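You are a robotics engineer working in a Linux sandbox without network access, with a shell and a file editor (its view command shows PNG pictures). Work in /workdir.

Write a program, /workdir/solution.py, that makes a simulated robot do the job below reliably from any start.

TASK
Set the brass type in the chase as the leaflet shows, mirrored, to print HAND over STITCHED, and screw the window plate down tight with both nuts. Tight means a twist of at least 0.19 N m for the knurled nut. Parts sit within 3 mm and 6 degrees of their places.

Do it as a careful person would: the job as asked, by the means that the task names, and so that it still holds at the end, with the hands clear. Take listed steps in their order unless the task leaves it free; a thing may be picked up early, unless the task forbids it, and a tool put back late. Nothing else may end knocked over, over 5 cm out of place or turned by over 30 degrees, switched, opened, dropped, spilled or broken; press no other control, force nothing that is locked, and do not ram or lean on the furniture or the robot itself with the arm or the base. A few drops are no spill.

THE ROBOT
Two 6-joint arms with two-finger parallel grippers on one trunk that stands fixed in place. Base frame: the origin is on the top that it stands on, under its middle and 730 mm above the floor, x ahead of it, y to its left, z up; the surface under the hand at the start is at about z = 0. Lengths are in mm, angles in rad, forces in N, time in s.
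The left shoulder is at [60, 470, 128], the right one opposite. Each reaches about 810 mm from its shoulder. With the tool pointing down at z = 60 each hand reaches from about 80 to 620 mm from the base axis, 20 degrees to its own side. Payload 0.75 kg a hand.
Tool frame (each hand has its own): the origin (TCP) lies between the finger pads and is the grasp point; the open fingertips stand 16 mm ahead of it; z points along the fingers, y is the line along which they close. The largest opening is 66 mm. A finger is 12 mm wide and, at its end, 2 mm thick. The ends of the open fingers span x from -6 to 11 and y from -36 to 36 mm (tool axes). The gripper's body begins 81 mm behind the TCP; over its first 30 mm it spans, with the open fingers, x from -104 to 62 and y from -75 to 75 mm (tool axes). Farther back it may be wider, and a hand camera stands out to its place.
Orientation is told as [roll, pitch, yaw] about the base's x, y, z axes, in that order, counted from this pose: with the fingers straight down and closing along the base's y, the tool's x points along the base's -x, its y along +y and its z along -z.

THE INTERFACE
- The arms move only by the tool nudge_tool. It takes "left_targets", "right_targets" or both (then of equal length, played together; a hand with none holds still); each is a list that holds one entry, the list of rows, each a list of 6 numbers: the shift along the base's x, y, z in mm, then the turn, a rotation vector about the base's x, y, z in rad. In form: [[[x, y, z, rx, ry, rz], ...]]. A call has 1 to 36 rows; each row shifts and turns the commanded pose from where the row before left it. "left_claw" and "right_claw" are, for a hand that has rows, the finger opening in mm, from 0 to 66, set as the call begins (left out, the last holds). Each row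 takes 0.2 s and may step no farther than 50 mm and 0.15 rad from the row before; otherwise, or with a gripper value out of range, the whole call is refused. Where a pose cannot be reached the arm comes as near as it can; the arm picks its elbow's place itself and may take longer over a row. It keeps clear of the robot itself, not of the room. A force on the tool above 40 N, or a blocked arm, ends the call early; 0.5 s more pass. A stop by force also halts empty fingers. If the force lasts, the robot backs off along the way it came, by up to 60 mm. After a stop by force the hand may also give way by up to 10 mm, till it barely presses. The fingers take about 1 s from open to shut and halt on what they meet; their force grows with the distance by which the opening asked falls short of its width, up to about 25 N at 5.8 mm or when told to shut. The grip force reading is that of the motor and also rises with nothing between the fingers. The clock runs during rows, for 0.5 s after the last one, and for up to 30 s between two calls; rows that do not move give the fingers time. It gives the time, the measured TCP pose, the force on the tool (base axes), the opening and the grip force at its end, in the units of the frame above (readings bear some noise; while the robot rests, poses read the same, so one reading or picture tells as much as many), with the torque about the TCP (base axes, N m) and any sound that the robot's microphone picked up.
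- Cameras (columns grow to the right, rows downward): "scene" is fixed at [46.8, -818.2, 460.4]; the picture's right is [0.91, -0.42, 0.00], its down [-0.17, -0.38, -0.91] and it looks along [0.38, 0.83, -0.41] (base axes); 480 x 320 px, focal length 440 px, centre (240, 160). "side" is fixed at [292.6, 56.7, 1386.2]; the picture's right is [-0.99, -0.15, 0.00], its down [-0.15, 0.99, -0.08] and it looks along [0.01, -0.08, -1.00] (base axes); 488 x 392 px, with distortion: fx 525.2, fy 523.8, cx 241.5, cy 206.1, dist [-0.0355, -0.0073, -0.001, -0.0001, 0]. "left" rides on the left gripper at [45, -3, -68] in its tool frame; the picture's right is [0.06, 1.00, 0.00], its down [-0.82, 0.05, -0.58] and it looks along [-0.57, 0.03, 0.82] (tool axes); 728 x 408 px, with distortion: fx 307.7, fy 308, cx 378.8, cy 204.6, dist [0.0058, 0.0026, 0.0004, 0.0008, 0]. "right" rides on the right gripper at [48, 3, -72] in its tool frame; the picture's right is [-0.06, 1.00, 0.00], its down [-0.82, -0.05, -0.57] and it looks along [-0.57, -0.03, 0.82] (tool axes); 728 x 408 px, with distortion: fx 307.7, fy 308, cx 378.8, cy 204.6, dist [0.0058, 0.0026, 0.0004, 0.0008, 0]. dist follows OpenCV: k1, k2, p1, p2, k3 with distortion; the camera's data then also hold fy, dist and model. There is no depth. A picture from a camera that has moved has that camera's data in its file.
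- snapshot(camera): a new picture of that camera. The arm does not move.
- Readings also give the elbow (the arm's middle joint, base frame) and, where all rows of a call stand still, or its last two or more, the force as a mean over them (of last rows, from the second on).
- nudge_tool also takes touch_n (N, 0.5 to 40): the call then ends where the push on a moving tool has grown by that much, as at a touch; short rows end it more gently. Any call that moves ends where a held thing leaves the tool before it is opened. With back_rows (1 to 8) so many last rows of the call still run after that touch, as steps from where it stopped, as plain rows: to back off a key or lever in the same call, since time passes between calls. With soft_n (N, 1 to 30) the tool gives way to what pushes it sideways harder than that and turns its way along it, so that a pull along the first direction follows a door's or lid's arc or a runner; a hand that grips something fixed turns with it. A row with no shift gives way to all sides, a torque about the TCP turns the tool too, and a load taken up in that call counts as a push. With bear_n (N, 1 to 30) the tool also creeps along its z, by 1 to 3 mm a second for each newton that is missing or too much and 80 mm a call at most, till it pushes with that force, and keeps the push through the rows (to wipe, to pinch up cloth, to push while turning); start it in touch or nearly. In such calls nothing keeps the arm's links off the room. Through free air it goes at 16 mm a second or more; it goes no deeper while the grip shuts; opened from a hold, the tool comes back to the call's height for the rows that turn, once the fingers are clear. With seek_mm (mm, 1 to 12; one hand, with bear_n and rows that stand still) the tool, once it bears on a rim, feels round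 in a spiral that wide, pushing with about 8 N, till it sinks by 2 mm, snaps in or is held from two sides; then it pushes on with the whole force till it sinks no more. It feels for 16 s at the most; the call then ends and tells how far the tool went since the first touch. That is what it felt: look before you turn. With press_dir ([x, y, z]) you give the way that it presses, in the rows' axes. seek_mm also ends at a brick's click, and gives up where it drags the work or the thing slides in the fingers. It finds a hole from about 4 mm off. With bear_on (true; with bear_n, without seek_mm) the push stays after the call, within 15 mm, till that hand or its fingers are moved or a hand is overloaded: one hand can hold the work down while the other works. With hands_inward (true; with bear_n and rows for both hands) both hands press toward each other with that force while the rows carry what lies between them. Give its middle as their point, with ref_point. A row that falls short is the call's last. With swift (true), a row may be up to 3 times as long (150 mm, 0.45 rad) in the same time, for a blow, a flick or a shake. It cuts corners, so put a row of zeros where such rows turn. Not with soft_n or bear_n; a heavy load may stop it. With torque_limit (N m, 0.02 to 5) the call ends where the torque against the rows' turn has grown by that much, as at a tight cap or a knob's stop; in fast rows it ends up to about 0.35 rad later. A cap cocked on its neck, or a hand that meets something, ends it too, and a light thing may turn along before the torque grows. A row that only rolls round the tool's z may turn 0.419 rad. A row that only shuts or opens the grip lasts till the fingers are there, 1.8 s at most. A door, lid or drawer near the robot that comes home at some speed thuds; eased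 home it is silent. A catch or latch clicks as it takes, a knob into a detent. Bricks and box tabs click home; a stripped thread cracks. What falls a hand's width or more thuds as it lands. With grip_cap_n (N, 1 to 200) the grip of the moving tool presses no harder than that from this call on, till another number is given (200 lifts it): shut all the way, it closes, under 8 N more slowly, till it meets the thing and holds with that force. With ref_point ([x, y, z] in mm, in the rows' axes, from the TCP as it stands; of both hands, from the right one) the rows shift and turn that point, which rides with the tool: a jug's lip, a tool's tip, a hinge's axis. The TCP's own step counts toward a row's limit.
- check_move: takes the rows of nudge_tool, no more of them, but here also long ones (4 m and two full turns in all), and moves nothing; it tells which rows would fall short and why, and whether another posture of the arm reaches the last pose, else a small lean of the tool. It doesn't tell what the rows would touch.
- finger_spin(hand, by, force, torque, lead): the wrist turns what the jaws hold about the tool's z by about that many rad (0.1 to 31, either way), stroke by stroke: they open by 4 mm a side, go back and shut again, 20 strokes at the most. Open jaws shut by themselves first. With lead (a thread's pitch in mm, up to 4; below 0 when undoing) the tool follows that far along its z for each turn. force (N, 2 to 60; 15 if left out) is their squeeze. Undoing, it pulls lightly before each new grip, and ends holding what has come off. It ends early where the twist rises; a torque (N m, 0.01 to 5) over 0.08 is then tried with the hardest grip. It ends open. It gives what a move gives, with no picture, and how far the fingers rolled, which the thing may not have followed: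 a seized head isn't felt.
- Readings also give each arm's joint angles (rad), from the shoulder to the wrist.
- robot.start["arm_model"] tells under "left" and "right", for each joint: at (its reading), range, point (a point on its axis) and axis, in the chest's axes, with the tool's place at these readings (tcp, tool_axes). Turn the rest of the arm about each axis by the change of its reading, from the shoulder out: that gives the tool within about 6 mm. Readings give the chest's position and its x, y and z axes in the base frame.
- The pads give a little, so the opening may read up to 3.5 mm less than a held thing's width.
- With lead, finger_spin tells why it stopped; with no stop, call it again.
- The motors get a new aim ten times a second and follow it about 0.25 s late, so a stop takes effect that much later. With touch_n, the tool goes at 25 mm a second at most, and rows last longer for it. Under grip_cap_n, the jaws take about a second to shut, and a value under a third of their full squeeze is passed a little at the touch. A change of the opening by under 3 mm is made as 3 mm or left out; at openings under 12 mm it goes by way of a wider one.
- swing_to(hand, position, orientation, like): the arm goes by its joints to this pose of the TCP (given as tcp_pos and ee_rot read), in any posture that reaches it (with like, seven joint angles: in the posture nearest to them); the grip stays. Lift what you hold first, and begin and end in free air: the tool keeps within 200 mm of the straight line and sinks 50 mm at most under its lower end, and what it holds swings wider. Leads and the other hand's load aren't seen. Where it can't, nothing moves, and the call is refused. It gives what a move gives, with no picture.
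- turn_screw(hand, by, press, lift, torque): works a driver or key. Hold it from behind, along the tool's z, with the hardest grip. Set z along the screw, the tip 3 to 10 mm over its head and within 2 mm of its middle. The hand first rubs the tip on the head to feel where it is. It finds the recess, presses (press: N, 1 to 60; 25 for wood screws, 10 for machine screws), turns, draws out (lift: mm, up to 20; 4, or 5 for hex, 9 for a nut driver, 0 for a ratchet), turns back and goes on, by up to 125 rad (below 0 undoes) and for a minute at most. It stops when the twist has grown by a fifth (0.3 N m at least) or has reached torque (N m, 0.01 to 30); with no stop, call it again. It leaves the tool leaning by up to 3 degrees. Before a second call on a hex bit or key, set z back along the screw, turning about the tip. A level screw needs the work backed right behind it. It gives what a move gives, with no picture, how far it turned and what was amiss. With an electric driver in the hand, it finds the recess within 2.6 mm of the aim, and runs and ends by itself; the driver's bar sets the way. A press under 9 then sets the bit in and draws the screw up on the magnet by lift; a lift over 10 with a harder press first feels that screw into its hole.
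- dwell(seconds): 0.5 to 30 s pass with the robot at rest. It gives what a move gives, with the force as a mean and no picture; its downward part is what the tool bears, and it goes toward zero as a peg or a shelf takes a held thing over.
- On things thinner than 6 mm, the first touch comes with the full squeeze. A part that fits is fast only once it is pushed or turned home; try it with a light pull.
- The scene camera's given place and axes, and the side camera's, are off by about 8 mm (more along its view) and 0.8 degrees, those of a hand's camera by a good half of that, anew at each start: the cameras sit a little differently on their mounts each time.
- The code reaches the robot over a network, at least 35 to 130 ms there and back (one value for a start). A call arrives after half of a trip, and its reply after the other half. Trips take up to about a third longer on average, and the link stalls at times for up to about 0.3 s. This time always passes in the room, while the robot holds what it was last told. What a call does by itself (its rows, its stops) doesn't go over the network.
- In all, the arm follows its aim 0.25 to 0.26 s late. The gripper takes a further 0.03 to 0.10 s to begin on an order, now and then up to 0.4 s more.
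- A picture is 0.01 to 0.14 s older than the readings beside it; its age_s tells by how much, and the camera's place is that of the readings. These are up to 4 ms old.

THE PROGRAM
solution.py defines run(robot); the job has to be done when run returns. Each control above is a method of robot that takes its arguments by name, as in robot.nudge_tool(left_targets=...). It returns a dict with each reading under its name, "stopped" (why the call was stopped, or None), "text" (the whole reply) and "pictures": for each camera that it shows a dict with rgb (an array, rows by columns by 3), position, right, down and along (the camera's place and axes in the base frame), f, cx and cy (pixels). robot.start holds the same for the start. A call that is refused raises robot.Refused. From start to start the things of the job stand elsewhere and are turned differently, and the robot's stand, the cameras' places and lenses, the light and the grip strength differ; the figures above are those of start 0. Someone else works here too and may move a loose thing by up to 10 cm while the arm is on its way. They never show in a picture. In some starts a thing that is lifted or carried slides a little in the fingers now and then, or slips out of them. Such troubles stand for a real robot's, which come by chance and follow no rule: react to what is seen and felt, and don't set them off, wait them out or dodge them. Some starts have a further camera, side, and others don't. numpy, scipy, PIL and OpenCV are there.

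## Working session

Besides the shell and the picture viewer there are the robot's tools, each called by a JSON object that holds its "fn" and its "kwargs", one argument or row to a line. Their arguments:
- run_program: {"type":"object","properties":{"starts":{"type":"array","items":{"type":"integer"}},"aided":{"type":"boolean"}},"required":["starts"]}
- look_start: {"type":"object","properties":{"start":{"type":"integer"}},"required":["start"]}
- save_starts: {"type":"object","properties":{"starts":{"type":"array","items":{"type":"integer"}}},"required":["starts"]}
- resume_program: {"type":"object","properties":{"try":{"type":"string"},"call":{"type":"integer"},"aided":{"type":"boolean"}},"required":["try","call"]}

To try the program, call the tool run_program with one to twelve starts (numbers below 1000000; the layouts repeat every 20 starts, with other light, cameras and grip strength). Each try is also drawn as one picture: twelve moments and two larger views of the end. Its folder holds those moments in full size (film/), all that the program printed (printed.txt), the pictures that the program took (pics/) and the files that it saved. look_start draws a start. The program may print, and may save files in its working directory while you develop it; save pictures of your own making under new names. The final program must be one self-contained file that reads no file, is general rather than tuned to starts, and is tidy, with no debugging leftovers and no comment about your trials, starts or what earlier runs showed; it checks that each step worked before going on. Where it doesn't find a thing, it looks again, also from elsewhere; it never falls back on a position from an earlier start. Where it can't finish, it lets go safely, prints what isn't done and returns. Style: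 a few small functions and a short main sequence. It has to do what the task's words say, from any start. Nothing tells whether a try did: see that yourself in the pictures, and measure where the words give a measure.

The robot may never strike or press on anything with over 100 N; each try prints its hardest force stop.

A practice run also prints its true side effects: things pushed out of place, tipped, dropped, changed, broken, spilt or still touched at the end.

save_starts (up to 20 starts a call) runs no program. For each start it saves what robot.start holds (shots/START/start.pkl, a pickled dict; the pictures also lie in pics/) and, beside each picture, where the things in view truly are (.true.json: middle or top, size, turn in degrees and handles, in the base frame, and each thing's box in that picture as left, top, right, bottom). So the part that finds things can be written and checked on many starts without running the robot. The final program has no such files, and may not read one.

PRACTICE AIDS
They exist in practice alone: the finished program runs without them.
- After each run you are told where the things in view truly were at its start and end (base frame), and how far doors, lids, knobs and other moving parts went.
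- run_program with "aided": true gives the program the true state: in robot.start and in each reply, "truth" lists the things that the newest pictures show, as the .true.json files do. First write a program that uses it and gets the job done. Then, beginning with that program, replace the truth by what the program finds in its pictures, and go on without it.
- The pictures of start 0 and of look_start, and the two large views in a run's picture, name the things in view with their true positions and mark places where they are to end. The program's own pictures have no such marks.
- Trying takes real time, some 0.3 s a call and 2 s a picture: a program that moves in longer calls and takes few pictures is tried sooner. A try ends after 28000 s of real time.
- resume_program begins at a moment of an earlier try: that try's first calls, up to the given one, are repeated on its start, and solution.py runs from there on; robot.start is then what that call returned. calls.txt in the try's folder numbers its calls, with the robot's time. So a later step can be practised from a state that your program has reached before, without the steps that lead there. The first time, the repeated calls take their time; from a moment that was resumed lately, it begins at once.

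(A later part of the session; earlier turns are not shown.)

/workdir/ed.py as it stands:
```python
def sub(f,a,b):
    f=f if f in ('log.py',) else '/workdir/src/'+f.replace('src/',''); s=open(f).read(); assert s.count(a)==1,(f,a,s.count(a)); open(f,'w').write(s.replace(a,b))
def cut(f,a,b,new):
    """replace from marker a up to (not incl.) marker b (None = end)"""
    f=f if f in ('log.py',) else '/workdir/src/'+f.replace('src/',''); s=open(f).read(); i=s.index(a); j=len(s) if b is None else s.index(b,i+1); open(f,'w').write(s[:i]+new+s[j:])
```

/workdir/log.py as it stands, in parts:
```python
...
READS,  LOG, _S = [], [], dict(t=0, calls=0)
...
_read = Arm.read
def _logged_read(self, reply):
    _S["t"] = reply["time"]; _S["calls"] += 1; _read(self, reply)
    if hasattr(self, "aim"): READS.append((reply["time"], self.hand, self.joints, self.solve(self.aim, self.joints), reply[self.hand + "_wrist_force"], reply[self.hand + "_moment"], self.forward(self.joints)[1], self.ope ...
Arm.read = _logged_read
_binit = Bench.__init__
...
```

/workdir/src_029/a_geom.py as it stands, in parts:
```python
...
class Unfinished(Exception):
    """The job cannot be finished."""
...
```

{"fn": "run_program", "kwargs": {
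  "starts": [0,1,2,5,7,9,10,12,13,15,16,19],
  "aided": true
}}

```text
start 0: the program ran to its end; ended at 1262 s after 1081 calls; force stops 0; side effects: none; picture: runs/030_start0/film.png
truly, at the start (base frame, mm): type chase middle [337.0, -60.0, 29.0], turned -91.0 degrees; letter a block middle [290.0, 284.0, 27.0], turned 79.0 degrees; letter c block middle [426.0, 287.0, 27.0], turned 152.0 degrees; letter d block middle [344.0, 149.0, 27.0], turned 27.0 degrees; letter d block middle [458.0, -35.0, 27.0], turned 97.0 degrees; letter e block middle [338.0, 267.0, 27.0], turned 74.0 degrees; letter h block middle [454.0, 221.0, 27.0], turned 38.0 degrees; letter h block middle [459.0, 134.0, 27.0], turned -179.0 degrees; letter i block middle [400.0, 153.0, 27.0], turned 56.0 degrees; letter n block middle [457.0, -105.0, 27.0], turned 82.0 degrees; letter s block middle [291.0, -241.0, 27.0], turned 60.0 degrees; letter t block middle [382.0, -406.0, 27.0], turned 31.0 degrees; letter t block middle [384.0, -344.0, 27.0], turned -80.0 degrees; blank spacing block middle [421.0, -116.0, 25.0], turned -124.0 degrees; blank spacing block middle [451.0, -243.0, 25.0], turned -134.0 degrees; lozenge block middle [427.0, -363.0, 27.0], turned -58.0 degrees
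truly, at the end (base frame, mm): type chase middle [337.0, -61.0, 29.0], turned -91.0 degrees; letter a block middle [355.0, -69.0, 37.0], turned -91.0 degrees; letter c block middle [319.0, -54.0, 37.0], turned -91.0 degrees; letter d block middle [321.0, -9.0, 37.0], turned -91.0 degrees; letter d block middle [356.0, -40.0, 37.0], turned -91.0 degrees; letter e block middle [320.0, -24.0, 37.0], turned -91.0 degrees; letter h block middle [320.0, -39.0, 37.0], turned -91.0 degrees; letter h block middle [355.0, -84.0, 37.0], turned 89.0 degrees; letter i block middle [319.0, -84.0, 37.0], turned 89.0 degrees; letter n block middle [355.0, -55.0, 37.0], turned -91.0 degrees; letter s block middle [318.0, -113.0, 37.0], turned -91.0 degrees; letter t block middle [319.0, -69.0, 37.0], turned -91.0 degrees; letter t block middle [318.0, -98.0, 37.0], turned -91.0 degrees; blank spacing block middle [354.0, -114.0, 35.0], turned 89.0 degrees; blank spacing block middle [357.0, -10.0, 35.0], turned 89.0 degrees; lozenge block middle [356.0, -25.0, 37.0], turned -91.0 degrees
The type is set and both nuts are tight.
END t=1262 calls 753 views 276 real 2343 cpu 141 mem 332

start 1: the program ran to its end; ended at 1234 s after 1045 calls; force stops 1, the hardest at 44 N; side effects: none; picture: runs/030_start1/film.png
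truly, at the start (base frame, mm): type chase middle [300.0, -4.0, 29.0], turned -90.0 degrees; letter a block middle [414.0, 265.0, 27.0], turned 107.0 degrees; letter c block middle [242.0, 284.0, 27.0], turned -156.0 degrees; letter d block middle [374.0, -6.0, 27.0], turned 148.0 degrees; letter d block middle [258.0, 191.0, 27.0], turned 98.0 degrees; letter e block middle [413.0, 301.0, 27.0], turned 127.0 degrees; letter h block middle [294.0, 218.0, 27.0], turned 82.0 degrees; letter h block middle [376.0, -46.0, 27.0], turned -68.0 degrees; letter i block middle [294.0, 151.0, 27.0], turned 131.0 degrees; letter n block middle [422.0, -223.0, 27.0], turned -173.0 degrees; letter s block middle [428.0, -170.0, 27.0], turned -23.0 degrees; letter t block middle [293.0, -275.0, 27.0], turned -15.0 degrees; letter t block middle [365.0, -310.0, 27.0], turned -113.0 degrees; blank spacing block middle [350.0, -214.0, 25.0], turned 33.0 degrees; blank spacing block middle [372.0, -168.0, 25.0], turned 114.0 degrees; lozenge block middle [378.0, -269.0, 27.0], turned 139.0 degrees
truly, at the end (base frame, mm): type chase middle [299.0, -3.0, 29.0], turned -91.0 degrees; letter a block middle [317.0, -12.0, 37.0], turned -91.0 degrees; letter c block middle [282.0, 4.0, 37.0], turned -91.0 degrees; letter d block middle [318.0, 18.0, 37.0], turned -91.0 degrees; letter d block middle [282.0, 49.0, 37.0], turned -91.0 degrees; letter e block middle [282.0, 34.0, 37.0], turned -91.0 degrees; letter h block middle [317.0, -27.0, 37.0], turned 89.0 degrees; letter h block middle [282.0, 19.0, 37.0], turned 89.0 degrees; letter i block middle [281.0, -26.0, 37.0], turned 89.0 degrees; letter n block middle [318.0, 3.0, 37.0], turned 89.0 degrees; letter s block middle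 [281.0, -56.0, 37.0], turned -91.0 degrees; letter t block middle [281.0, -41.0, 37.0], turned -91.0 degrees; letter t block middle [282.0, -11.0, 37.0], turned -91.0 degrees; blank spacing block middle [318.0, 48.0, 35.0], turned -91.0 degrees; blank spacing block middle [317.0, -56.0, 35.0], turned -91.0 degrees; lozenge block middle [317.0, -42.0, 37.0], turned 89.0 degrees
The type is set and both nuts are tight.
END t=1234 calls 710 views 282 real 2257 cpu 148 mem 358

start 2: the program ran to its end; ended at 7530 s after 8004 calls; force stops 0; side effects: none; picture: runs/030_start2/film.png
truly, at the start (base frame, mm): type chase middle [250.0, 46.0, 29.0], turned -90.0 degrees; letter a block middle [239.0, 294.0, 27.0], turned 102.0 degrees; letter c block middle [346.0, 305.0, 27.0], turned 70.0 degrees; letter d block middle [350.0, 258.0, 27.0], turned -167.0 degrees; letter d block middle [192.0, 234.0, 27.0], turned 21.0 degrees; letter e block middle [203.0, 424.0, 7.0], turned -103.0 degrees; letter h block middle [187.0, 394.0, 27.0], turned -148.0 degrees; letter h block middle [379.0, 176.0, 27.0], turned 8.0 degrees; letter i block middle [317.0, 28.0, 27.0], turned 173.0 degrees; letter n block middle [327.0, -105.0, 27.0], turned 70.0 degrees; letter s block middle [376.0, -118.0, 27.0], turned -177.0 degrees; letter t block middle [316.0, -289.0, 27.0], turned 2.0 degrees; letter t block middle [332.0, -229.0, 27.0], turned 40.0 degrees; blank spacing block middle [189.0, -162.0, 25.0], turned -80.0 degrees; blank spacing block middle [348.0, 122.0, 25.0], turned 136.0 degrees; lozenge block middle [235.0, -188.0, 27.0], turned -123.0 degrees
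truly, at the end (base frame, mm): type chase middle [253.0, 74.0, 29.0], turned -89.0 degrees; letter a block middle [271.0, 66.0, 37.0], turned -89.0 degrees; letter c block middle [235.0, 80.0, 37.0], turned -89.0 degrees; letter d block middle [270.0, 96.0, 37.0], turned -89.0 degrees; letter d block middle [234.0, 125.0, 37.0], turned -89.0 degrees; letter e block middle [234.0, 110.0, 37.0], turned -89.0 degrees; letter h block middle [234.0, 95.0, 37.0], turned -89.0 degrees; letter h block middle [271.0, 51.0, 37.0], turned -89.0 degrees; letter i block middle [235.0, 50.0, 37.0], turned 91.0 degrees; letter n block middle [270.0, 81.0, 37.0], turned -89.0 degrees; letter s block middle [235.0, 21.0, 37.0], turned -89.0 degrees; letter t block middle [235.0, 65.0, 37.0], turned -89.0 degrees; letter t block middle [235.0, 36.0, 37.0], turned -89.0 degrees; blank spacing block middle [270.0, 126.0, 35.0], turned 91.0 degrees; blank spacing block middle [271.0, 21.0, 35.0], turned 91.0 degrees; lozenge block middle [271.0, 36.0, 37.0], turned 91.0 degrees
Not done: the nut could not be put in. Still to mount: nut, nut.
END t=7530 calls 7170 views 751 real 13420 cpu 233 mem 330

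start 5: the program ran to its end; ended at 1110 s after 1118 calls; force stops 0; side effects: none; picture: runs/030_start5/film.png
truly, at the start (base frame, mm): type chase middle [250.0, 46.0, 29.0], turned -90.0 degrees; letter a block middle [320.0, 343.0, 27.0], turned 21.0 degrees; letter c block middle [276.0, 272.0, 27.0], turned -116.0 degrees; letter d block middle [313.0, 52.0, 27.0], turned 144.0 degrees; letter d block middle [210.0, 245.0, 27.0], turned 139.0 degrees; letter e block middle [270.0, 341.0, 27.0], turned 36.0 degrees; letter h block middle [289.0, 425.0, 9.0], turned -138.0 degrees; letter h block middle [320.0, 264.0, 27.0], turned -68.0 degrees; letter i block middle [343.0, 231.0, 27.0], turned 85.0 degrees; letter n block middle [372.0, 7.0, 27.0], turned 160.0 degrees; letter s block middle [285.0, -171.0, 27.0], turned -90.0 degrees; letter t block middle [287.0, -273.0, 27.0], turned 140.0 degrees; letter t block middle [247.0, -263.0, 27.0], turned -113.0 degrees; blank spacing block middle [317.0, -99.0, 25.0], turned -167.0 degrees; blank spacing block middle [350.0, -142.0, 25.0], turned 65.0 degrees; lozenge block middle [168.0, -326.0, 7.0], turned -106.0 degrees
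truly, at the end (base frame, mm): type chase middle [254.0, 44.0, 29.0], turned -89.0 degrees; letter a block middle [273.0, 36.0, 37.0], turned -89.0 degrees; letter c block middle [237.0, 50.0, 37.0], turned -89.0 degrees; letter d block middle [272.0, 65.0, 37.0], turned -89.0 degrees; letter d block middle [236.0, 95.0, 37.0], turned -89.0 degrees; letter e block middle [236.0, 80.0, 37.0], turned -89.0 degrees; letter h block middle [236.0, 65.0, 37.0], turned -89.0 degrees; letter h block middle [273.0, 21.0, 37.0], turned -89.0 degrees; letter i block middle [237.0, 20.0, 37.0], turned 91.0 degrees; letter n block middle [272.0, 51.0, 37.0], turned 91.0 degrees; letter s block middle [237.0, -10.0, 37.0], turned -89.0 degrees; letter t block middle [237.0, 35.0, 37.0], turned -89.0 degrees; letter t block middle [237.0, 5.0, 37.0], turned -89.0 degrees; blank spacing block middle [272.0, 95.0, 35.0], turned -89.0 degrees; blank spacing block middle [273.0, -9.0, 35.0], turned -89.0 degrees; lozenge block middle [272.0, 80.0, 37.0], turned -89.0 degrees
Not done: the nut could not be put in. Still to mount: nut, nut.
END t=1110 calls 580 views 232 real 1980 cpu 132 mem 349

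start 7: the program ran to its end; ended at 733 s after 908 calls; force stops 0; side effects: none; picture: runs/030_start7/film.png
truly, at the start (base frame, mm): type chase middle [250.0, 46.0, 29.0], turned -90.0 degrees; letter a block middle [337.0, 268.0, 27.0], turned -32.0 degrees; letter c block middle [337.0, 336.0, 27.0], turned -133.0 degrees; letter d block middle [318.0, 164.0, 27.0], turned -122.0 degrees; letter d block middle [310.0, 210.0, 27.0], turned 37.0 degrees; letter e block middle [359.0, 375.0, 27.0], turned 169.0 degrees; letter h block middle [183.0, 423.0, 7.0], turned 79.0 degrees; letter h block middle [219.0, 223.0, 27.0], turned -139.0 degrees; letter i block middle [368.0, 230.0, 27.0], turned 9.0 degrees; letter n block middle [376.0, -86.0, 27.0], turned 107.0 degrees; letter s block middle [358.0, -151.0, 27.0], turned 124.0 degrees; letter t block middle [385.0, -226.0, 27.0], turned 28.0 degrees; letter t block middle [199.0, -248.0, 27.0], turned 165.0 degrees; blank spacing block middle [366.0, -29.0, 25.0], turned -20.0 degrees; blank spacing block middle [220.0, -127.0, 25.0], turned 170.0 degrees; lozenge block middle [329.0, -331.0, 9.0], turned -68.0 degrees
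truly, at the end (base frame, mm): type chase middle [250.0, 46.0, 29.0], turned -90.0 degrees; letter a block middle [268.0, 37.0, 37.0], turned -90.0 degrees; letter c block middle [232.0, 52.0, 37.0], turned -90.0 degrees; letter d block middle [268.0, 67.0, 37.0], turned -90.0 degrees; letter d block middle [310.0, 210.0, 27.0], turned 37.0 degrees; letter e block middle [359.0, 375.0, 27.0], turned 169.0 degrees; letter h block middle [183.0, 423.0, 7.0], turned 79.0 degrees; letter h block middle [268.0, 22.0, 37.0], turned -90.0 degrees; letter i block middle [232.0, 22.0, 37.0], turned -90.0 degrees; letter n block middle [268.0, 52.0, 37.0], turned 90.0 degrees; letter s block middle [232.0, -7.0, 37.0], turned -90.0 degrees; letter t block middle [232.0, 37.0, 37.0], turned -90.0 degrees; letter t block middle [232.0, 8.0, 37.0], turned -90.0 degrees; blank spacing block middle [268.0, -7.0, 35.0], turned -90.0 degrees; blank spacing block middle [268.0, 97.0, 35.0], turned -90.0 degrees; lozenge block middle [268.0, 8.0, 37.0], turned 90.0 degrees
Not done: the H block was not found within reach. Still to mount: H block, E block, D block, plate, nut, nut.
END t=733 calls 407 views 189 real 1367 cpu 99 mem 307

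start 9: the program ran to its end; ended at 1101 s after 995 calls; force stops 1, the hardest at 44 N; side effects: none; picture: runs/030_start9/film.png
truly, at the start (base frame, mm): type chase middle [250.0, 46.0, 29.0], turned -90.0 degrees; letter a block middle [326.0, 298.0, 27.0], turned 27.0 degrees; letter c block middle [348.0, 364.0, 27.0], turned -117.0 degrees; letter d block middle [351.0, 98.0, 27.0], turned 53.0 degrees; letter d block middle [313.0, 115.0, 27.0], turned -77.0 degrees; letter e block middle [282.0, 284.0, 27.0], turned -10.0 degrees; letter h block middle [252.0, 280.0, 27.0], turned -10.0 degrees; letter h block middle [350.0, 207.0, 27.0], turned 49.0 degrees; letter i block middle [376.0, 30.0, 27.0], turned -154.0 degrees; letter n block middle [233.0, -98.0, 27.0], turned -54.0 degrees; letter s block middle [185.0, -99.0, 27.0], turned 126.0 degrees; letter t block middle [381.0, -182.0, 27.0], turned 21.0 degrees; letter t block middle [223.0, -207.0, 27.0], turned -69.0 degrees; blank spacing block middle [339.0, -74.0, 25.0], turned 3.0 degrees; blank spacing block middle [187.0, -163.0, 25.0], turned -11.0 degrees; lozenge block middle [284.0, -303.0, 27.0], turned 114.0 degrees
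truly, at the end (base frame, mm): type chase middle [245.0, 33.0, 29.0], turned -87.0 degrees; letter a block middle [263.0, 26.0, 37.0], turned -87.0 degrees; letter c block middle [227.0, 39.0, 37.0], turned -87.0 degrees; letter d block middle [262.0, 56.0, 37.0], turned -87.0 degrees; letter d block middle [224.0, 85.0, 37.0], turned -87.0 degrees; letter e block middle [225.0, 69.0, 37.0], turned -87.0 degrees; letter h block middle [264.0, 12.0, 37.0], turned -87.0 degrees; letter h block middle [226.0, 54.0, 37.0], turned -87.0 degrees; letter i block middle [229.0, 9.0, 37.0], turned 93.0 degrees; letter n block middle [263.0, 41.0, 37.0], turned -87.0 degrees; letter s block middle [230.0, -20.0, 37.0], turned -87.0 degrees; letter t block middle [228.0, 24.0, 37.0], turned -87.0 degrees; letter t block middle [229.0, -5.0, 37.0], turned -87.0 degrees; blank spacing block middle [266.0, -18.0, 35.0], turned -87.0 degrees; blank spacing block middle [260.0, 87.0, 35.0], turned -87.0 degrees; lozenge block middle [261.0, 71.0, 37.0], turned -87.0 degrees
The type is set and both nuts are tight.
END t=1101 calls 709 views 256 real 2198 cpu 111 mem 322

start 10: the program ran to its end; ended at 621 s after 554 calls; force stops 0; side effects: none; picture: runs/030_start10/film.png
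truly, at the start (base frame, mm): type chase middle [250.0, 46.0, 29.0], turned -90.0 degrees; letter a block middle [240.0, 358.0, 27.0], turned -169.0 degrees; letter c block middle [313.0, 367.0, 27.0], turned 92.0 degrees; letter d block middle [349.0, 122.0, 27.0], turned 71.0 degrees; letter d block middle [355.0, -77.0, 27.0], turned 103.0 degrees; letter e block middle [326.0, 281.0, 27.0], turned 11.0 degrees; letter h block middle [365.0, 296.0, 27.0], turned -42.0 degrees; letter h block middle [347.0, 215.0, 27.0], turned 157.0 degrees; letter i block middle [316.0, 84.0, 27.0], turned 128.0 degrees; letter n block middle [231.0, -104.0, 27.0], turned -81.0 degrees; letter s block middle [378.0, -118.0, 27.0], turned 103.0 degrees; letter t block middle [361.0, -279.0, 27.0], turned 14.0 degrees; letter t block middle [341.0, -235.0, 27.0], turned -62.0 degrees; blank spacing block middle [310.0, -91.0, 25.0], turned -164.0 degrees; blank spacing block middle [361.0, -24.0, 25.0], turned -150.0 degrees; lozenge block middle [377.0, -189.0, 27.0], turned 54.0 degrees
truly, at the end (base frame, mm): type chase middle [250.0, 46.0, 29.0], turned -90.0 degrees; letter a block middle [268.0, 38.0, 37.0], turned -90.0 degrees; letter c block middle [313.0, 367.0, 27.0], turned 92.0 degrees; letter d block middle [349.0, 122.0, 27.0], turned 71.0 degrees; letter d block middle [268.0, 67.0, 37.0], turned -90.0 degrees; letter e block middle [326.0, 281.0, 27.0], turned 11.0 degrees; letter h block middle [365.0, 296.0, 27.0], turned -42.0 degrees; letter h block middle [268.0, 23.0, 37.0], turned 90.0 degrees; letter i block middle [316.0, 84.0, 27.0], turned 128.0 degrees; letter n block middle [268.0, 52.0, 37.0], turned 90.0 degrees; letter s block middle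 [378.0, -118.0, 27.0], turned 103.0 degrees; letter t block middle [361.0, -279.0, 27.0], turned 14.0 degrees; letter t block middle [341.0, -235.0, 27.0], turned -62.0 degrees; blank spacing block middle [330.0, 5.0, 25.0], turned -180.0 degrees; blank spacing block middle [268.0, -7.0, 35.0], turned 90.0 degrees; lozenge block middle [268.0, 8.0, 37.0], turned -90.0 degrees
Not done: the blank could not be put in. Still to mount: blank, S block, T block, I block, T block, C block, H block, E block, D block, plate, nut, nut.
END t=621 calls 348 views 137 real 1083 cpu 67 mem 294

start 12: the program ran to its end; ended at 6573 s after 7361 calls; force stops 2, the hardest at 47 N; side effects: none; picture: runs/030_start12/film.png
truly, at the start (base frame, mm): type chase middle [303.0, 10.0, 29.0], turned 92.0 degrees; letter a block middle [212.0, 353.0, 27.0], turned -29.0 degrees; letter c block middle [282.0, 392.0, 27.0], turned 107.0 degrees; letter d block middle [185.0, 238.0, 27.0], turned 44.0 degrees; letter d block middle [251.0, 212.0, 27.0], turned 72.0 degrees; letter e block middle [358.0, 358.0, 27.0], turned -20.0 degrees; letter h block middle [370.0, 320.0, 27.0], turned -163.0 degrees; letter h block middle [215.0, 93.0, 27.0], turned 113.0 degrees; letter i block middle [331.0, 185.0, 27.0], turned -11.0 degrees; letter n block middle [379.0, 135.0, 27.0], turned 19.0 degrees; letter s block middle [383.0, -45.0, 27.0], turned -15.0 degrees; letter t block middle [243.0, -251.0, 27.0], turned -126.0 degrees; letter t block middle [287.0, -233.0, 27.0], turned -93.0 degrees; blank spacing block middle [238.0, 15.0, 25.0], turned -173.0 degrees; blank spacing block middle [223.0, -53.0, 25.0], turned -55.0 degrees; lozenge block middle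 [235.0, -338.0, 7.0], turned 80.0 degrees
truly, at the end (base frame, mm): type chase middle [287.0, 8.0, 29.0], turned 86.0 degrees; letter a block middle [269.0, 16.0, 37.0], turned 86.0 degrees; letter c block middle [304.0, -1.0, 37.0], turned 86.0 degrees; letter d block middle [267.0, -13.0, 37.0], turned 86.0 degrees; letter d block middle [301.0, -45.0, 37.0], turned 86.0 degrees; letter e block middle [302.0, -31.0, 37.0], turned 86.0 degrees; letter h block middle [303.0, -16.0, 37.0], turned -94.0 degrees; letter h block middle [270.0, 31.0, 37.0], turned -94.0 degrees; letter i block middle [306.0, 29.0, 37.0], turned 86.0 degrees; letter n block middle [268.0, 2.0, 37.0], turned 86.0 degrees; letter s block middle [309.0, 59.0, 37.0], turned 86.0 degrees; letter t block middle [305.0, 14.0, 37.0], turned 86.0 degrees; letter t block middle [307.0, 44.0, 37.0], turned 86.0 degrees; blank spacing block middle [273.0, 61.0, 35.0], turned -94.0 degrees; blank spacing block middle [265.0, -43.0, 35.0], turned -94.0 degrees; lozenge block middle [266.0, -28.0, 37.0], turned 86.0 degrees
Not done: the nut could not be put in. Still to mount: nut.
END t=6573 calls 6512 views 713 real 12296 cpu 243 mem 317

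start 13: the program ran to its end; ended at 4919 s after 5330 calls; force stops 7, the hardest at 51 N; side effects: none; picture: runs/030_start13/film.png
truly, at the start (base frame, mm): type chase middle [254.0, 57.0, 29.0], turned -91.0 degrees; letter a block middle [376.0, 393.0, 27.0], turned 146.0 degrees; letter c block middle [331.0, 389.0, 27.0], turned 107.0 degrees; letter d block middle [377.0, 230.0, 27.0], turned 49.0 degrees; letter d block middle [356.0, 44.0, 27.0], turned 23.0 degrees; letter e block middle [275.0, 398.0, 27.0], turned 55.0 degrees; letter h block middle [359.0, 290.0, 27.0], turned -165.0 degrees; letter h block middle [261.0, 215.0, 27.0], turned 17.0 degrees; letter i block middle [204.0, 210.0, 27.0], turned -124.0 degrees; letter n block middle [387.0, -53.0, 27.0], turned -18.0 degrees; letter s block middle [242.0, -155.0, 27.0], turned 174.0 degrees; letter t block middle [361.0, -220.0, 27.0], turned 11.0 degrees; letter t block middle [323.0, -310.0, 7.0], turned 17.0 degrees; blank spacing block middle [374.0, -161.0, 25.0], turned 73.0 degrees; blank spacing block middle [371.0, 99.0, 25.0], turned 69.0 degrees; lozenge block middle [225.0, -288.0, 27.0], turned 154.0 degrees
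truly, at the end (base frame, mm): type chase middle [253.0, 56.0, 29.0], turned -92.0 degrees; letter a block middle [270.0, 47.0, 37.0], turned -91.0 degrees; letter c block middle [235.0, 63.0, 37.0], turned -92.0 degrees; letter d block middle [236.0, 108.0, 37.0], turned -92.0 degrees; letter d block middle [271.0, 77.0, 37.0], turned -91.0 degrees; letter e block middle [235.0, 93.0, 37.0], turned -92.0 degrees; letter h block middle [235.0, 78.0, 37.0], turned 88.0 degrees; letter h block middle [270.0, 32.0, 37.0], turned 89.0 degrees; letter i block middle [234.0, 33.0, 37.0], turned -92.0 degrees; letter n block middle [271.0, 62.0, 37.0], turned -91.0 degrees; letter s block middle [233.0, 3.0, 37.0], turned -92.0 degrees; letter t block middle [234.0, 48.0, 37.0], turned -92.0 degrees; blank spacing block middle [272.0, 107.0, 35.0], turned 88.0 degrees; blank spacing block middle [269.0, 3.0, 35.0], turned 89.0 degrees; lozenge block middle [269.0, 17.0, 37.0], turned 89.0 degrees; window plate middle [253.0, 55.0, 34.0], turned -92.0 degrees
Not done: the nut could not be put in. Still to mount: nut, nut.
END t=4919 calls 4333 views 622 real 9414 cpu 215 mem 384

start 15: the program ran to its end; ended at 1328 s after 1143 calls; force stops 1, the hardest at 46 N; side effects: none; picture: runs/030_start15/film.png
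truly, at the start (base frame, mm): type chase middle [335.0, 6.0, 29.0], turned 91.0 degrees; letter a block middle [405.0, 261.0, 27.0], turned -91.0 degrees; letter c block middle [350.0, 247.0, 27.0], turned 64.0 degrees; letter d block middle [382.0, 169.0, 27.0], turned 94.0 degrees; letter d block middle [418.0, 141.0, 27.0], turned -9.0 degrees; letter e block middle [272.0, 384.0, 7.0], turned 156.0 degrees; letter h block middle [478.0, 227.0, 27.0], turned 120.0 degrees; letter h block middle [482.0, 93.0, 27.0], turned -149.0 degrees; letter i block middle [430.0, 40.0, 27.0], turned 22.0 degrees; letter n block middle [413.0, -24.0, 27.0], turned -20.0 degrees; letter s block middle [444.0, -219.0, 27.0], turned -108.0 degrees; letter t block middle [314.0, -238.0, 27.0], turned 151.0 degrees; letter t block middle [441.0, -261.0, 27.0], turned 9.0 degrees; blank spacing block middle [430.0, -161.0, 25.0], turned 76.0 degrees; blank spacing block middle [468.0, -24.0, 25.0], turned -151.0 degrees; lozenge block middle [426.0, -313.0, 27.0], turned 130.0 degrees
truly, at the end (base frame, mm): type chase middle [335.0, 7.0, 29.0], turned 91.0 degrees; letter a block middle [317.0, 21.0, 37.0], turned 91.0 degrees; letter c block middle [350.0, 247.0, 27.0], turned 64.0 degrees; letter d block middle [317.0, -9.0, 37.0], turned 91.0 degrees; letter d block middle [418.0, 141.0, 27.0], turned -9.0 degrees; letter e block middle [302.0, 137.0, 27.0], turned 120.0 degrees; letter h block middle [478.0, 227.0, 27.0], turned 120.0 degrees; letter h block middle [317.0, 36.0, 37.0], turned -89.0 degrees; letter i block middle [430.0, 40.0, 27.0], turned 22.0 degrees; letter n block middle [317.0, 6.0, 37.0], turned 91.0 degrees; letter s block middle [423.0, -1.0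, 27.0], turned 61.0 degrees; letter t block middle [314.0, -238.0, 27.0], turned 151.0 degrees; letter t block middle [441.0, -261.0, 27.0], turned 9.0 degrees; blank spacing block middle [316.0, 77.0, 39.0], turned -70.0 degrees; blank spacing block middle [318.0, -39.0, 35.0], turned -89.0 degrees; lozenge block middle [318.0, -24.0, 37.0], turned -89.0 degrees
Not done: the S block could not be put in. Still to mount: S block, T block, I block, T block, C block, H block, E block, D block, plate, nut, nut.
END t=1328 calls 742 views 327 real 2437 cpu 236 mem 324

start 16: the program ran to its end; ended at 318 s after 263 calls; force stops 0; side effects: none; picture: runs/030_start16/film.png
truly, at the start (base frame, mm): type chase middle [425.0, 28.0, 29.0], turned -106.0 degrees; letter a block middle [413.0, 364.0, 27.0], turned 27.0 degrees; letter c block middle [483.0, 296.0, 27.0], turned -76.0 degrees; letter d block middle [316.0, 158.0, 27.0], turned 68.0 degrees; letter d block middle [356.0, 203.0, 27.0], turned -83.0 degrees; letter e block middle [452.0, 378.0, 27.0], turned -31.0 degrees; letter h block middle [394.0, 317.0, 27.0], turned -135.0 degrees; letter h block middle [296.0, 251.0, 27.0], turned -162.0 degrees; letter i block middle [315.0, 25.0, 27.0], turned -119.0 degrees; letter n block middle [382.0, -165.0, 27.0], turned 35.0 degrees; letter s block middle [469.0, -128.0, 27.0], turned -46.0 degrees; letter t block middle [387.0, -246.0, 27.0], turned -52.0 degrees; letter t block middle [373.0, -291.0, 27.0], turned -58.0 degrees; blank spacing block middle [425.0, -127.0, 25.0], turned 23.0 degrees; blank spacing block middle [325.0, -164.0, 25.0], turned -90.0 degrees; lozenge block middle [430.0, -252.0, 27.0], turned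 -128.0 degrees
truly, at the end (base frame, mm): type chase middle [425.0, 28.0, 29.0], turned -106.0 degrees; letter a block middle [441.0, 16.0, 37.0], turned -106.0 degrees; letter c block middle [483.0, 296.0, 27.0], turned -76.0 degrees; letter d block middle [316.0, 158.0, 27.0], turned 68.0 degrees; letter d block middle [356.0, 203.0, 27.0], turned -83.0 degrees; letter e block middle [452.0, 378.0, 27.0], turned -31.0 degrees; letter h block middle [394.0, 317.0, 27.0], turned -135.0 degrees; letter h block middle [437.0, 2.0, 37.0], turned 74.0 degrees; letter i block middle [315.0, 25.0, 27.0], turned -119.0 degrees; letter n block middle [319.0, -79.0, 27.0], turned 87.0 degrees; letter s block middle [469.0, -128.0, 27.0], turned -46.0 degrees; letter t block middle [387.0, -246.0, 27.0], turned -52.0 degrees; letter t block middle [373.0, -291.0, 27.0], turned -58.0 degrees; blank spacing block middle [428.0, -28.0, 35.0], turned -106.0 degrees; blank spacing block middle [325.0, -164.0, 25.0], turned -90.0 degrees; lozenge block middle [430.0, -252.0, 27.0], turned -128.0 degrees
Not done: the N block could not be put in. Still to mount: N block, D block, lozenge, blank, S block, T block, I block, T block, C block, H block, E block, D block, plate, nut, nut.
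END t=318 calls 183 views 66 real 545 cpu 39 mem 299

start 19: the program ran to its end; ended at 1049 s after 896 calls; force stops 3, the hardest at 47 N; side effects: none; picture: runs/030_start19/film.png
truly, at the start (base frame, mm): type chase middle [300.0, -4.0, 29.0], turned -90.0 degrees; letter a block middle [307.0, 266.0, 27.0], turned -22.0 degrees; letter c block middle [309.0, 375.0, 9.0], turned -177.0 degrees; letter d block middle [409.0, 133.0, 27.0], turned 5.0 degrees; letter d block middle [321.0, 144.0, 27.0], turned 162.0 degrees; letter e block middle [419.0, 247.0, 27.0], turned 43.0 degrees; letter h block middle [372.0, 281.0, 27.0], turned -108.0 degrees; letter h block middle [348.0, 198.0, 27.0], turned -73.0 degrees; letter i block middle [269.0, 148.0, 27.0], turned -116.0 degrees; letter n block middle [282.0, -189.0, 27.0], turned 47.0 degrees; letter s block middle [410.0, 22.0, 27.0], turned -147.0 degrees; letter t block middle [249.0, -324.0, 27.0], turned 59.0 degrees; letter t block middle [416.0, -353.0, 27.0], turned 149.0 degrees; blank spacing block middle [388.0, -20.0, 25.0], turned 157.0 degrees; blank spacing block middle [388.0, -173.0, 25.0], turned -56.0 degrees; lozenge block middle [393.0, -235.0, 27.0], turned -58.0 degrees
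truly, at the end (base frame, mm): type chase middle [301.0, -2.0, 29.0], turned -90.0 degrees; letter a block middle [319.0, -10.0, 37.0], turned -91.0 degrees; letter c block middle [283.0, 5.0, 37.0], turned -91.0 degrees; letter d block middle [319.0, 20.0, 37.0], turned -91.0 degrees; letter d block middle [283.0, 51.0, 37.0], turned -91.0 degrees; letter e block middle [283.0, 35.0, 37.0], turned -90.0 degrees; letter h block middle [319.0, -25.0, 37.0], turned -90.0 degrees; letter h block middle [283.0, 20.0, 37.0], turned -91.0 degrees; letter i block middle [283.0, -24.0, 37.0], turned -91.0 degrees; letter n block middle [319.0, 5.0, 37.0], turned -90.0 degrees; letter s block middle [282.0, -54.0, 37.0], turned -90.0 degrees; letter t block middle [282.0, -39.0, 37.0], turned -90.0 degrees; letter t block middle [283.0, -10.0, 37.0], turned -91.0 degrees; blank spacing block middle [318.0, -55.0, 35.0], turned -90.0 degrees; blank spacing block middle [319.0, 50.0, 35.0], turned 90.0 degrees; lozenge block middle [318.0, -40.0, 37.0], turned 89.0 degrees
The type is set and both nuts are tight.
END t=1049 calls 629 views 230 real 1993 cpu 109 mem 346
```

```bash
cd /workdir; sort -k4 -n /tmp/mon.txt | tail -1; cat > /tmp/e.py <<'E'
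from ed import *
sub('log.py','''    _S["t"] = reply["time"]; _S["calls"] += 1; _read(self, reply)
''','''    _S["t"] = reply["time"]; _S["calls"] += 1; _read(self, reply)
    if _time.time() - _T0 > globals().get("CAP", 2900) and not _S.get("cut"): _S["cut"] = 1; raise Unfinished("DEV TIME CAP")
''')
E
./py /tmp/e.py; sed -n '/== nut 17/,$p' runs/030_start2/trace.txt | head -70 | cut -c1-230
```

```text
04:18:52 Mem: 3984 2471 1210 13 531 1513 25 17.51
== nut 17  t=849 view 227 real 1510 cpu 93
  sight v227 nut~0.1 [ 126 -315   11  -98] 0.98 -> nut~0.0 [ 132 -320   10 -110] 0.83
  pick right cost 2.03 direct 1 lean None op 40 x [ 0.3 10.   0. ] z [-0.  0. 10.]
   held v231 op 24.9 off [ 1.3  0.1 -1.5 -0.3  1.6  0.3]
  ASIDE v232 nut [ 260 -100   19   60] 1.00
  sight v233 nut [ 260 -100   19   60] 1.00 -> nut [ 258 -104   22    1] 1.02
  pick right cost 0.18 direct 1 lean None op 40 x [-0.2 10.   0.5] z [ 0.3 -0.5 10. ]
   held v236 op 24.9 off [-0.7  0.1 -0.5  0.1 -0.1  0. ]
    v237 [ -2.8  -3.9  43.8  -0.2  -2.7 -89.9] q 0.77 0.64/345 C [250.2  44.9  31.2 -90. ] F [-3 -5 -1]
    v238 [ -1.2  -0.   12.2   1.1   0.6 -89.6] q 0.62 0.71/266 C [250.2  44.6  31.1 -90.1] F [0 1 3]
    v239 [  0.9   0.1   3.9   0.    0.4 -89.9] q 0.55 0.60/240 C [250.8  44.8  31.4 -90.1] F [0 1 2]
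    v240 None q 0.00 0.63/265 C [250.8  44.7  31.4 -90.1] F [1 1 0]
   NUT v240 h 6.3 -> 1.3 fit [-0.6  0.7  1.3  0.1  1.2  0. ] q 0.79/104 hand [ 1.2  1.9 16.2 -0.2  0.1  0. ]
     TIGHTEN False op 24.7 1.97:0.00 1.67:0.02 1.38:-0.02 1.08:0.02 0.78:0.02 0.48:0.03 0.18:-0.02 -0.12:-0.03 -0.42:0.02 -0.72:0.00 -1.03:0.01 -1.32:-0.01 -1.63:-0.01 -1.92:0.01 -2.23:0.05 -2.52:0.01 -2.83:0.01
    v241 None q 0.00 0.61/280 C [250.7  44.9  31.3 -90.1] F [2 3 0]
    v242 None q 0.00 0.63/261 C [250.8  44.7  31.5 -90.1] F [1 0 2]
   NUT v242 h 1.3 -> 1.1 fit [-1.3  0.2  1.1 -0.   0.9  0. ] q 0.81/109 hand [ 1.8  1.  13.7  0.  -0.   0.1]
     TIGHTEN False op 23.9 1.96:0.00 1.67:0.06 1.37:0.07 1.08:0.04 0.77:0.01 0.47:0.00 0.17:0.00 -0.13:-0.01 -0.43:0.04 -0.73:-0.01 -1.03:0.00 -1.33:-0.01 -1.63:0.00 -1.93:0.06 -2.23:0.00 -2.53:0.01 -2.83:0.02
    v243 None q 0.00 0.62/267 C [250.4  44.8  31.4 -90. ] F [1 0 0]
   NUT v243 h 1.1 -> 1.1 fit [-1.1 -0.1  1.1  0.2  0.7 -0. ] q 0.85/115 hand [ 0.5  1.4 15.4  0.1  0.2 -0. ]
     TIGHTEN False op 24.3 1.97:-0.01 1.67:0.02 1.38:0.02 1.08:0.00 0.77:-0.01 0.47:0.00 0.17:-0.01 -0.12:0.00 -0.43:-0.02 -0.73:-0.04 -1.03:-0.01 -1.33:0.02 -1.63:0.01 -1.93:-0.03 -2.23:0.03 -2.53:0.06 -2.83:0.00
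    v244 None q 0.00 0.63/274 C [250.4  44.8  31.3 -90.1] F [1 4 1]
   NUT v244 h 1.1 -> 1.2 fit [-0.9 -0.3  1.2 -0.1  0.8  0. ] q 0.83/112 hand [ 0.3  0.6 15.6 -0.   0.3  0. ]
     TIGHTEN False op 24.9 1.97:0.01 1.67:0.02 1.37:0.00 1.07:-0.02 0.77:0.01 0.47:-0.02 0.17:-0.01 -0.12:-0.01 -0.43:0.00 -0.73:0.01 -1.03:0.00 -1.33:0.03 -1.63:-0.02 -1.93:-0.03 -2.23:0.07 -2.53:0.02 -2.83:-0.03
    v245 None q 0.00 0.62/271 C [250.3  44.8  31.6 -90.1] F [1 1 1]
   NUT v245 h 1.2 -> 1.1 fit [-1.  -0.2  1.1  0.1  0.5 -0. ] q 0.85/116 hand [-0.2  0.9 15.7 -0.2  0.2  0.2]
     TIGHTEN False op 23.9 1.96:0.02 1.67:-0.04 1.36:-0.02 1.06:-0.02 0.76:-0.02 0.47:0.05 0.16:-0.02 -0.14:-0.03 -0.43:0.01 -0.73:0.05 -1.03:0.02 -1.33:0.02 -1.63:0.01 -1.93:-0.01 -2.23:0.01 -2.53:-0.03 -2.83:-0.01
    v246 None q 0.00 0.61/278 C [250.7  44.9  31.3 -90.1] F [0 0 0]
    v247 None q 0.00 0.63/276 C [250.5  44.8  31.4 -90.1] F [-1 -2  1]
   NUT v247 h 1.1 -> 1.1 fit [-0.3 -0.1  1.1 -0.   0.8  0. ] q 0.81/109 hand [ 0.4 -0.2 15.  -0.3 -0.  -0. ]
     TIGHTEN False op 23.9 1.96:-0.01 1.66:0.01 1.37:-0.01 1.07:-0.02 0.77:-0.01 0.46:0.01 0.16:-0.01 -0.13:-0.01 -0.44:0.04 -0.74:-0.03 -1.03:-0.01 -1.34:0.01 -1.64:-0.01 -1.94:0.03 -2.24:0.00 -2.54:0.00 -2.83:-0.01
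    v248 None q 0.00 0.62/274 C [250.6  45.   31.4 -90.1] F [-1 -2 -1]
   NUT v248 h 1.1 -> 1.1 fit [-0.8 -0.3  1.1 -0.1  0.6  0. ] q 0.86/116 hand [ 0.3  0.1 15.7 -0.1 -0.   0. ]
     TIGHTEN False op 24.7 1.96:0.02 1.66:0.01 1.37:0.00 1.06:0.03 0.76:0.01 0.46:0.02 0.16:0.00 -0.14:0.03 -0.44:-0.02 -0.74:-0.01 -1.04:-0.02 -1.34:0.04 -1.63:-0.03 -1.93:-0.01 -2.23:0.00 -2.54:0.01 -2.83:0.03
    v249 None q 0.00 0.62/276 C [250.6  44.9  31.4 -90.1] F [2 2 0]
   NUT v249 h 1.1 -> 1.1 fit [-0.7 -0.2  1.1 -0.   0.6  0. ] q 0.86/117 hand [-0.   0.2 16.3 -0.2 -0.  -0.2]
     TIGHTEN False op 24.7 1.96:0.00 1.67:0.01 1.37:-0.02 1.06:0.02 0.77:0.06 0.47:0.03 0.16:0.00 -0.14:0.02 -0.43:-0.01 -0.74:0.01 -1.04:-0.03 -1.34:0.03 -1.63:-0.01 -1.94:0.03 -2.23:0.02 -2.54:0.01 -2.84:0.01
    v250 None q 0.00 0.62/270 C [250.5  45.1  31.4 -90.1] F [1 2 0]
    v251 None q 0.00 0.62/264 C [250.5  44.9  31.4 -90.2] F [-2 -4  0]
    v252 None q 0.00 0.63/264 C [250.5  45.1  31.5 -90.1] F [-2 -5 -1]
    v253 None q 0.00 0.63/252 C [250.8  45.   31.5 -90.2] F [0 1 2]
    v254 None q 0.00 0.58/268 C [250.8  45.2  31.2 -90.2] F [ 3  6 -1]
   NUT v254 h 1.1 -> 1.2 fit [-0.3 -0.   1.2  0.3  0.6 -0. ] q 0.84/115 hand [ 2.1  0.4 14.6  0.   0.1 -0. ]
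     TIGHTEN False op 23.8 1.96:0.00 1.66:0.01 1.36:-0.01 1.06:0.01 0.76:-0.02 0.47:-0.02 0.16:0.01 -0.13:-0.02 -0.44:-0.02 -0.74:0.00 -1.04:-0.02 -1.34:-0.03 -1.64:0.05 -1.94:0.01 -2.24:-0.02 -2.53:0.02 -2.84:0.01
    v255 None q 0.00 0.62/275 C [250.5  44.8  31.5 -90.1] F [1 3 0]
   NUT v255 h 1.2 -> 1.1 fit [-1.1 -0.1  1.1  0.2  0.6 -0. ] q 0.87/118 hand [-0.6  0.3 15.6  0.   0.3 -0.1]
     TIGHTEN False op 24.5 1.97:-0.01 1.67:-0.01 1.36:-0.04 1.07:-0.01 0.76:0.03 0.46:0.00 0.16:0.00 -0.14:-0.01 -0.45:0.01 -0.74:0.02 -1.04:0.00 -1.34:0.00 -1.64:0.02 -1.94:0.02 -2.24:0.00 -2.54:0.00 -2.84:0.03
    v256 None q 0.00 0.63/269 C [250.4  45.   31.4 -90.1] F [ 1  0 -1]
   NUT v256 h 1.1 -> 1.1 fit [-0.4 -0.1  1.1  0.2  0.9 -0. ] q 0.85/115 hand [ 0.8 -0.  16.3 -0.2  0.2 -0.2]
     TIGHTEN False op 24.9 1.96:0.00 1.66:0.01 1.36:0.00 1.07:0.02 0.77:0.02 0.46:-0.02 0.16:0.00 -0.13:0.00 -0.44:0.02 -0.74:-0.03 -1.04:-0.01 -1.34:0.00 -1.64:0.00 -1.94:0.02 -2.24:-0.03 -2.54:0.03 -2.84:-0.05
    v257 None q 0.00 0.62/272 C [250.6  45.1  31.4 -90.1] F [ 0 -1  0]
   NUT v257 h 1.1 -> 1.1 fit [-0.6 -0.3  1.1  0.1  0.7 -0. ] q 0.81/110 hand [ 0.8  0.7 16.8 -0.1  0.1 -0.1]
     TIGHTEN False op 23.9 1.96:0.05 1.67:0.03 1.37:0.05 1.06:-0.02 0.76:0.03 0.46:0.00 0.16:0.01 -0.14:-0.01 -0.45:0.00 -0.75:0.03 -1.04:0.03 -1.34:-0.01 -1.64:0.02 -1.94:-0.04 -2.24:-0.04 -2.54:0.02 -2.84:0.00
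    v258 None q 0.00 0.62/275 C [250.5  45.1  31.5 -90.2] F [2 2 0]
    v259 None q 0.00 0.67/273 C [250.7  45.1  31.4 -90.2] F [ 0 -1  1]
   NUT v259 h 1.1 -> 1.1 fit [-0.3 -0.   1.1  0.   0.5  0. ] q 0.88/121 hand [ 3.   0.2 13.2  0.1 -0.3  0. ]
     TIGHTEN False op 23.9 1.96:-0.02 1.66:0.00 1.37:0.02 1.07:-0.03 0.77:0.04 0.46:0.00 0.17:-0.01 -0.13:0.00 -0.44:-0.03 -0.74:-0.04 -1.03:0.02 -1.34:-0.02 -1.64:0.00 -1.94:0.03 -2.24:0.05 -2.54:0.05 -2.83:0.06
    v260 None q 0.00 0.63/266 C [250.3  45.2  31.4 -90.1] F [-1 -1 -1]
   NUT v260 h 1.1 -> 1.0 fit [-0.8 -0.1  1.   0.   0.9  0. ] q 0.81/109 hand [ 0.7  1.8 14.9  0.3 -0.2 -0.4]
     TIGHTEN False op 24.7 1.96:0.02 1.66:-0.01 1.36:0.03 1.06:-0.01 0.76:0.00 0.46:-0.02 0.16:0.01 -0.13:0.00 -0.44:0.01 -0.74:0.00 -1.04:-0.02 -1.33:0.02 -1.64:-0.02 -1.94:0.02 -2.24:0.03 -2.54:-0.02 -2.84:0.00
    v261 None q 0.00 0.61/262 C [250.5  45.3  31.5 -90.1] F [1 2 0]
   NUT v261 h 1.0 -> 1.2 fit [-0.8 -0.2  1.2  0.2  0.8 -0. ] q 0.86/116 hand [ 1.4  0.7 16.   0.1 -0.2 -0.2]
     TIGHTEN False op 24.9 1.96:-0.01 1.67:-0.02 1.37:0.04 1.07:0.02 0.76:-0.01 0.46:-0.02 0.16:-0.03 -0.14:0.01 -0.44:-0.01 -0.74:-0.02 -1.04:0.00 -1.34:0.01 -1.63:-0.02 -1.94:0.00 -2.24:0.02 -2.54:-0.02 -2.84:-0.03
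    v262 None q 0.00 0.62/264 C [250.2  45.4  31.5 -90.1] F [-2 -2 -1]
   NUT v262 h 1.2 -> 1.1 fit [-1.  -0.1  1.1  0.2  0.7 -0. ] q 0.81/110 hand [ 0.5  0.7 16.3 -0.2 -0.1 -0.2]
     TIGHTEN False op 23.8 1.96:0.02 1.67:-0.01 1.36:0.01 1.06:0.06 0.77:-0.01 0.46:-0.01 0.16:-0.04 -0.15:0.02 -0.44:-0.01 -0.74:0.03 -1.04:0.01 -1.34:0.02 -1.64:0.03 -1.94:0.02 -2.24:-0.01 -2.54:-0.04 -2.84:-0.05
    v263 None q 0.00 0.62/266 C [250.3  45.1  31.5 -90.1] F [1 1 0]
   NUT v263 h 1.1 -> 1.2 fit [-0.7 -0.2  1.2  0.2  0.7 -0. ] q 0.83/113 hand [ 1.4  0.2 15.2 -0.3 -0.1 -0.1]
     TIGHTEN False op 24.1 1.96:0.06 1.67:0.00 1.37:0.01 1.07:-0.03 0.77:0.02 0.46:0.01 0.17:-0.03 -0.14:-0.02 -0.44:-0.04 -0.74:0.03 -1.04:0.01 -1.34:-0.02 -1.64:0.00 -1.94:0.00 -2.23:0.00 -2.54:-0.02 -2.84:0.03
    v264 None q 0.00 0.62/267 C [250.5  45.5  31.2 -90.2] F [-1 -2  0]
```

```bash
cd /workdir && for s in 0 1 9 19; do echo "=== $s"; sed -n '/== nut 17/,$p' runs/030_start$s/trace.txt | grep -E "^==|TROUBLE|TIGHTEN|NUT|ROLL|ASIDE|pick" | cut -c1-200 | awk '{ if ($1=="NUT") printf("%s ", $6); else if ($1=="TIGHTEN") printf("T(%s %s %s) ", $2,$4,$NF); else print "\n" substr($0,1,110) }'; done
```

```text
=== 0

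== nut 17  t=775 view 205 real 1427 cpu 101

  pick left cost 3.18 direct 0 lean None op 40 x [9.9 0.2 1.3] z [-1.4  1.5  9.8]

  ASIDE v210 nut [260 -40  20  90] 1.00

  pick left cost 3.00 direct 0 lean None op 40 x [ 4.4 -9.   0.4] z [-0.2  0.4 10. ]

  ASIDE v216 nut [240 -20  19 120] 1.00

  pick right cost 0.34 direct 1 lean None op 40 x [-5.   8.6  0.8] z [ 1.1 -0.3  9.9]

   TROUBLE stopped in row 5 (right hand): the held thing left the tool; the commanded pose is now the measured

  pick right cost 0.15 direct 1 lean None op 40 x [-6.   8.   0.2] z [ 0.2 -0.  10. ]
6.5 5.5 4.6 3.7 2.9 2.1 T(False 23.8 -2.4) 1.3 T(True 24.4 -2.25:) 
== nut 18  t=1004 view 240 real 1884 cpu 124

  pick left cost 0.14 direct 1 lean None op 40 x [10.  -0.5  0.2] z [-0.2 -0.2 10. ]
6.6 5.6 4.7 
   TROUBLE the fingers do not get round the nut
3.7 2.9 2.0 T(False 23.8 -2.71:0.02) 1.4 T(False 24.1 -2.71:0.05) 0.8 T(True 24.9 -1.32:0.39) 
   TROUBLE None
=== 1

== nut 17  t=829 view 220 real 1519 cpu 115

  pick left cost 3.37 direct 0 lean None op 40 x [-0.8 -9.5 -3.1] z [-0.5 -3.1  9.5]

  ASIDE v224 nut [400 -60  19 -30] 1.00

  pick right cost 0.15 direct 1 lean None op 40 x [5.5 8.3 0.6] z [-0.2 -0.6 10. ]
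6.6 5.8 5.0 4.1 3.2 2.0 1.4 T(True 24.0 -2.21) 
== nut 18  t=1011 view 250 real 1875 cpu 130

  pick right cost 2.30 direct 1 lean None op 40 x [-3.3 -8.9 -3.2] z [ 2.6 -4.1  8.7]

   TROUBLE stopped in row 1 (right hand): the force on the tool passed its limit at 44 N (the readings are fro

  pick right cost 2.11 direct 1 lean None op 40 x [-0.1 -9.4 -3.4] z [-0.  -3.4  9.4]

  ASIDE v264 nut [380 100  20 -91] 1.00

  pick left cost 0.35 direct 1 lean None op 40 x [ 8.9 -4.4  0.7] z [-0.6  0.4 10. ]
6.8 6.0 5.0 4.0 3.1 2.4 1.4 T(False 23.8 -2.65:0.01) 0.8 T(True 24.1 0.32:0.42) 
   TROUBLE None
=== 9

== nut 17  t=759 view 214 real 1496 cpu 93

  pick right cost 0.20 direct 1 lean None op 40 x [-0.7 10.   0.6] z [-0.5 -0.7 10. ]
6.7 5.9 5.0 4.3 3.4 2.5 1.6 T(False 24.4 -2.) 0.9 T(True 23.0 0.95:0.28) 
== nut 18  t=911 view 234 real 1813 cpu 100

  pick left cost 0.07 direct 1 lean None op 40 x [10.   0.5  0.6] z [-0.6 -0.2 10. ]
7.2 6.5 5.6 4.5 3.5 2.8 2.0 T(False 23.9 -2.62:0.17) 1.3 T(False 17.4 -0.44:0.28) 
     ROLL STOP roll_open 3.60 j6 -0.73 op 37.2 stopped in row 6 (left hand): the torque grew by the amount ask

   TROUBLE the open fingers have met something
1.0 T(True 23.4 0.08:0.27) 
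   TROUBLE None
=== 19

== nut 17  t=659 view 176 real 1216 cpu 75

  pick right cost 3.31 direct 1 lean None op 40 x [ 2.7  9.6 -0.9] z [-0.8  1.1  9.9]

   TROUBLE stopped in row 2 (right hand): the force on the tool passed its limit at 47 N (the readings are fro

  pick right cost 6.19 direct 0 lean None op 40 x [0.5 9.7 2.2] z [-0.  -2.2  9.7]

   TROUBLE the nut is not where it was

  pick right cost 6.42 direct 1 lean None op 40 x [6.1 7.6 2.4] z [ 0.9 -3.6  9.3]

   TROUBLE stopped in row 4 (right hand): the force on the tool passed its limit at 46 N (the readings are fro

  pick right cost 0.37 direct 1 lean None op 40 x [ 5.1 -8.6 -0.1] z [ 0.6  0.2 10. ]
6.3 5.5 4.6 3.7 3.0 2.0 T(False 23.6 -2.7) 1.2 T(False 24.7 -2.) 0.3 T(True 24.1 1.15:0.41) 
== nut 18  t=853 view 201 real 1603 cpu 94

  pick right cost 3.07 direct 0 lean None op 40 x [ 9.1  3.9 -1.5] z [ 1.7 -0.   9.9]

  ASIDE v206 nut [220   0  20  90] 1.00

  pick left cost 0.34 direct 1 lean None op 40 x [-5.4 -8.4  0.2] z [ 0.1  0.1 10. ]

   TROUBLE stopped in row 5 (left hand): the force on the tool passed its limit at 40 N (the readings are from
7.0 6.3 5.3 4.5 3.6 2.7 1.8 T(False 23.6 -2.67:0.01) 1.1 T(True 24.0 -0.48:0.48) 
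   TROUBLE None
```

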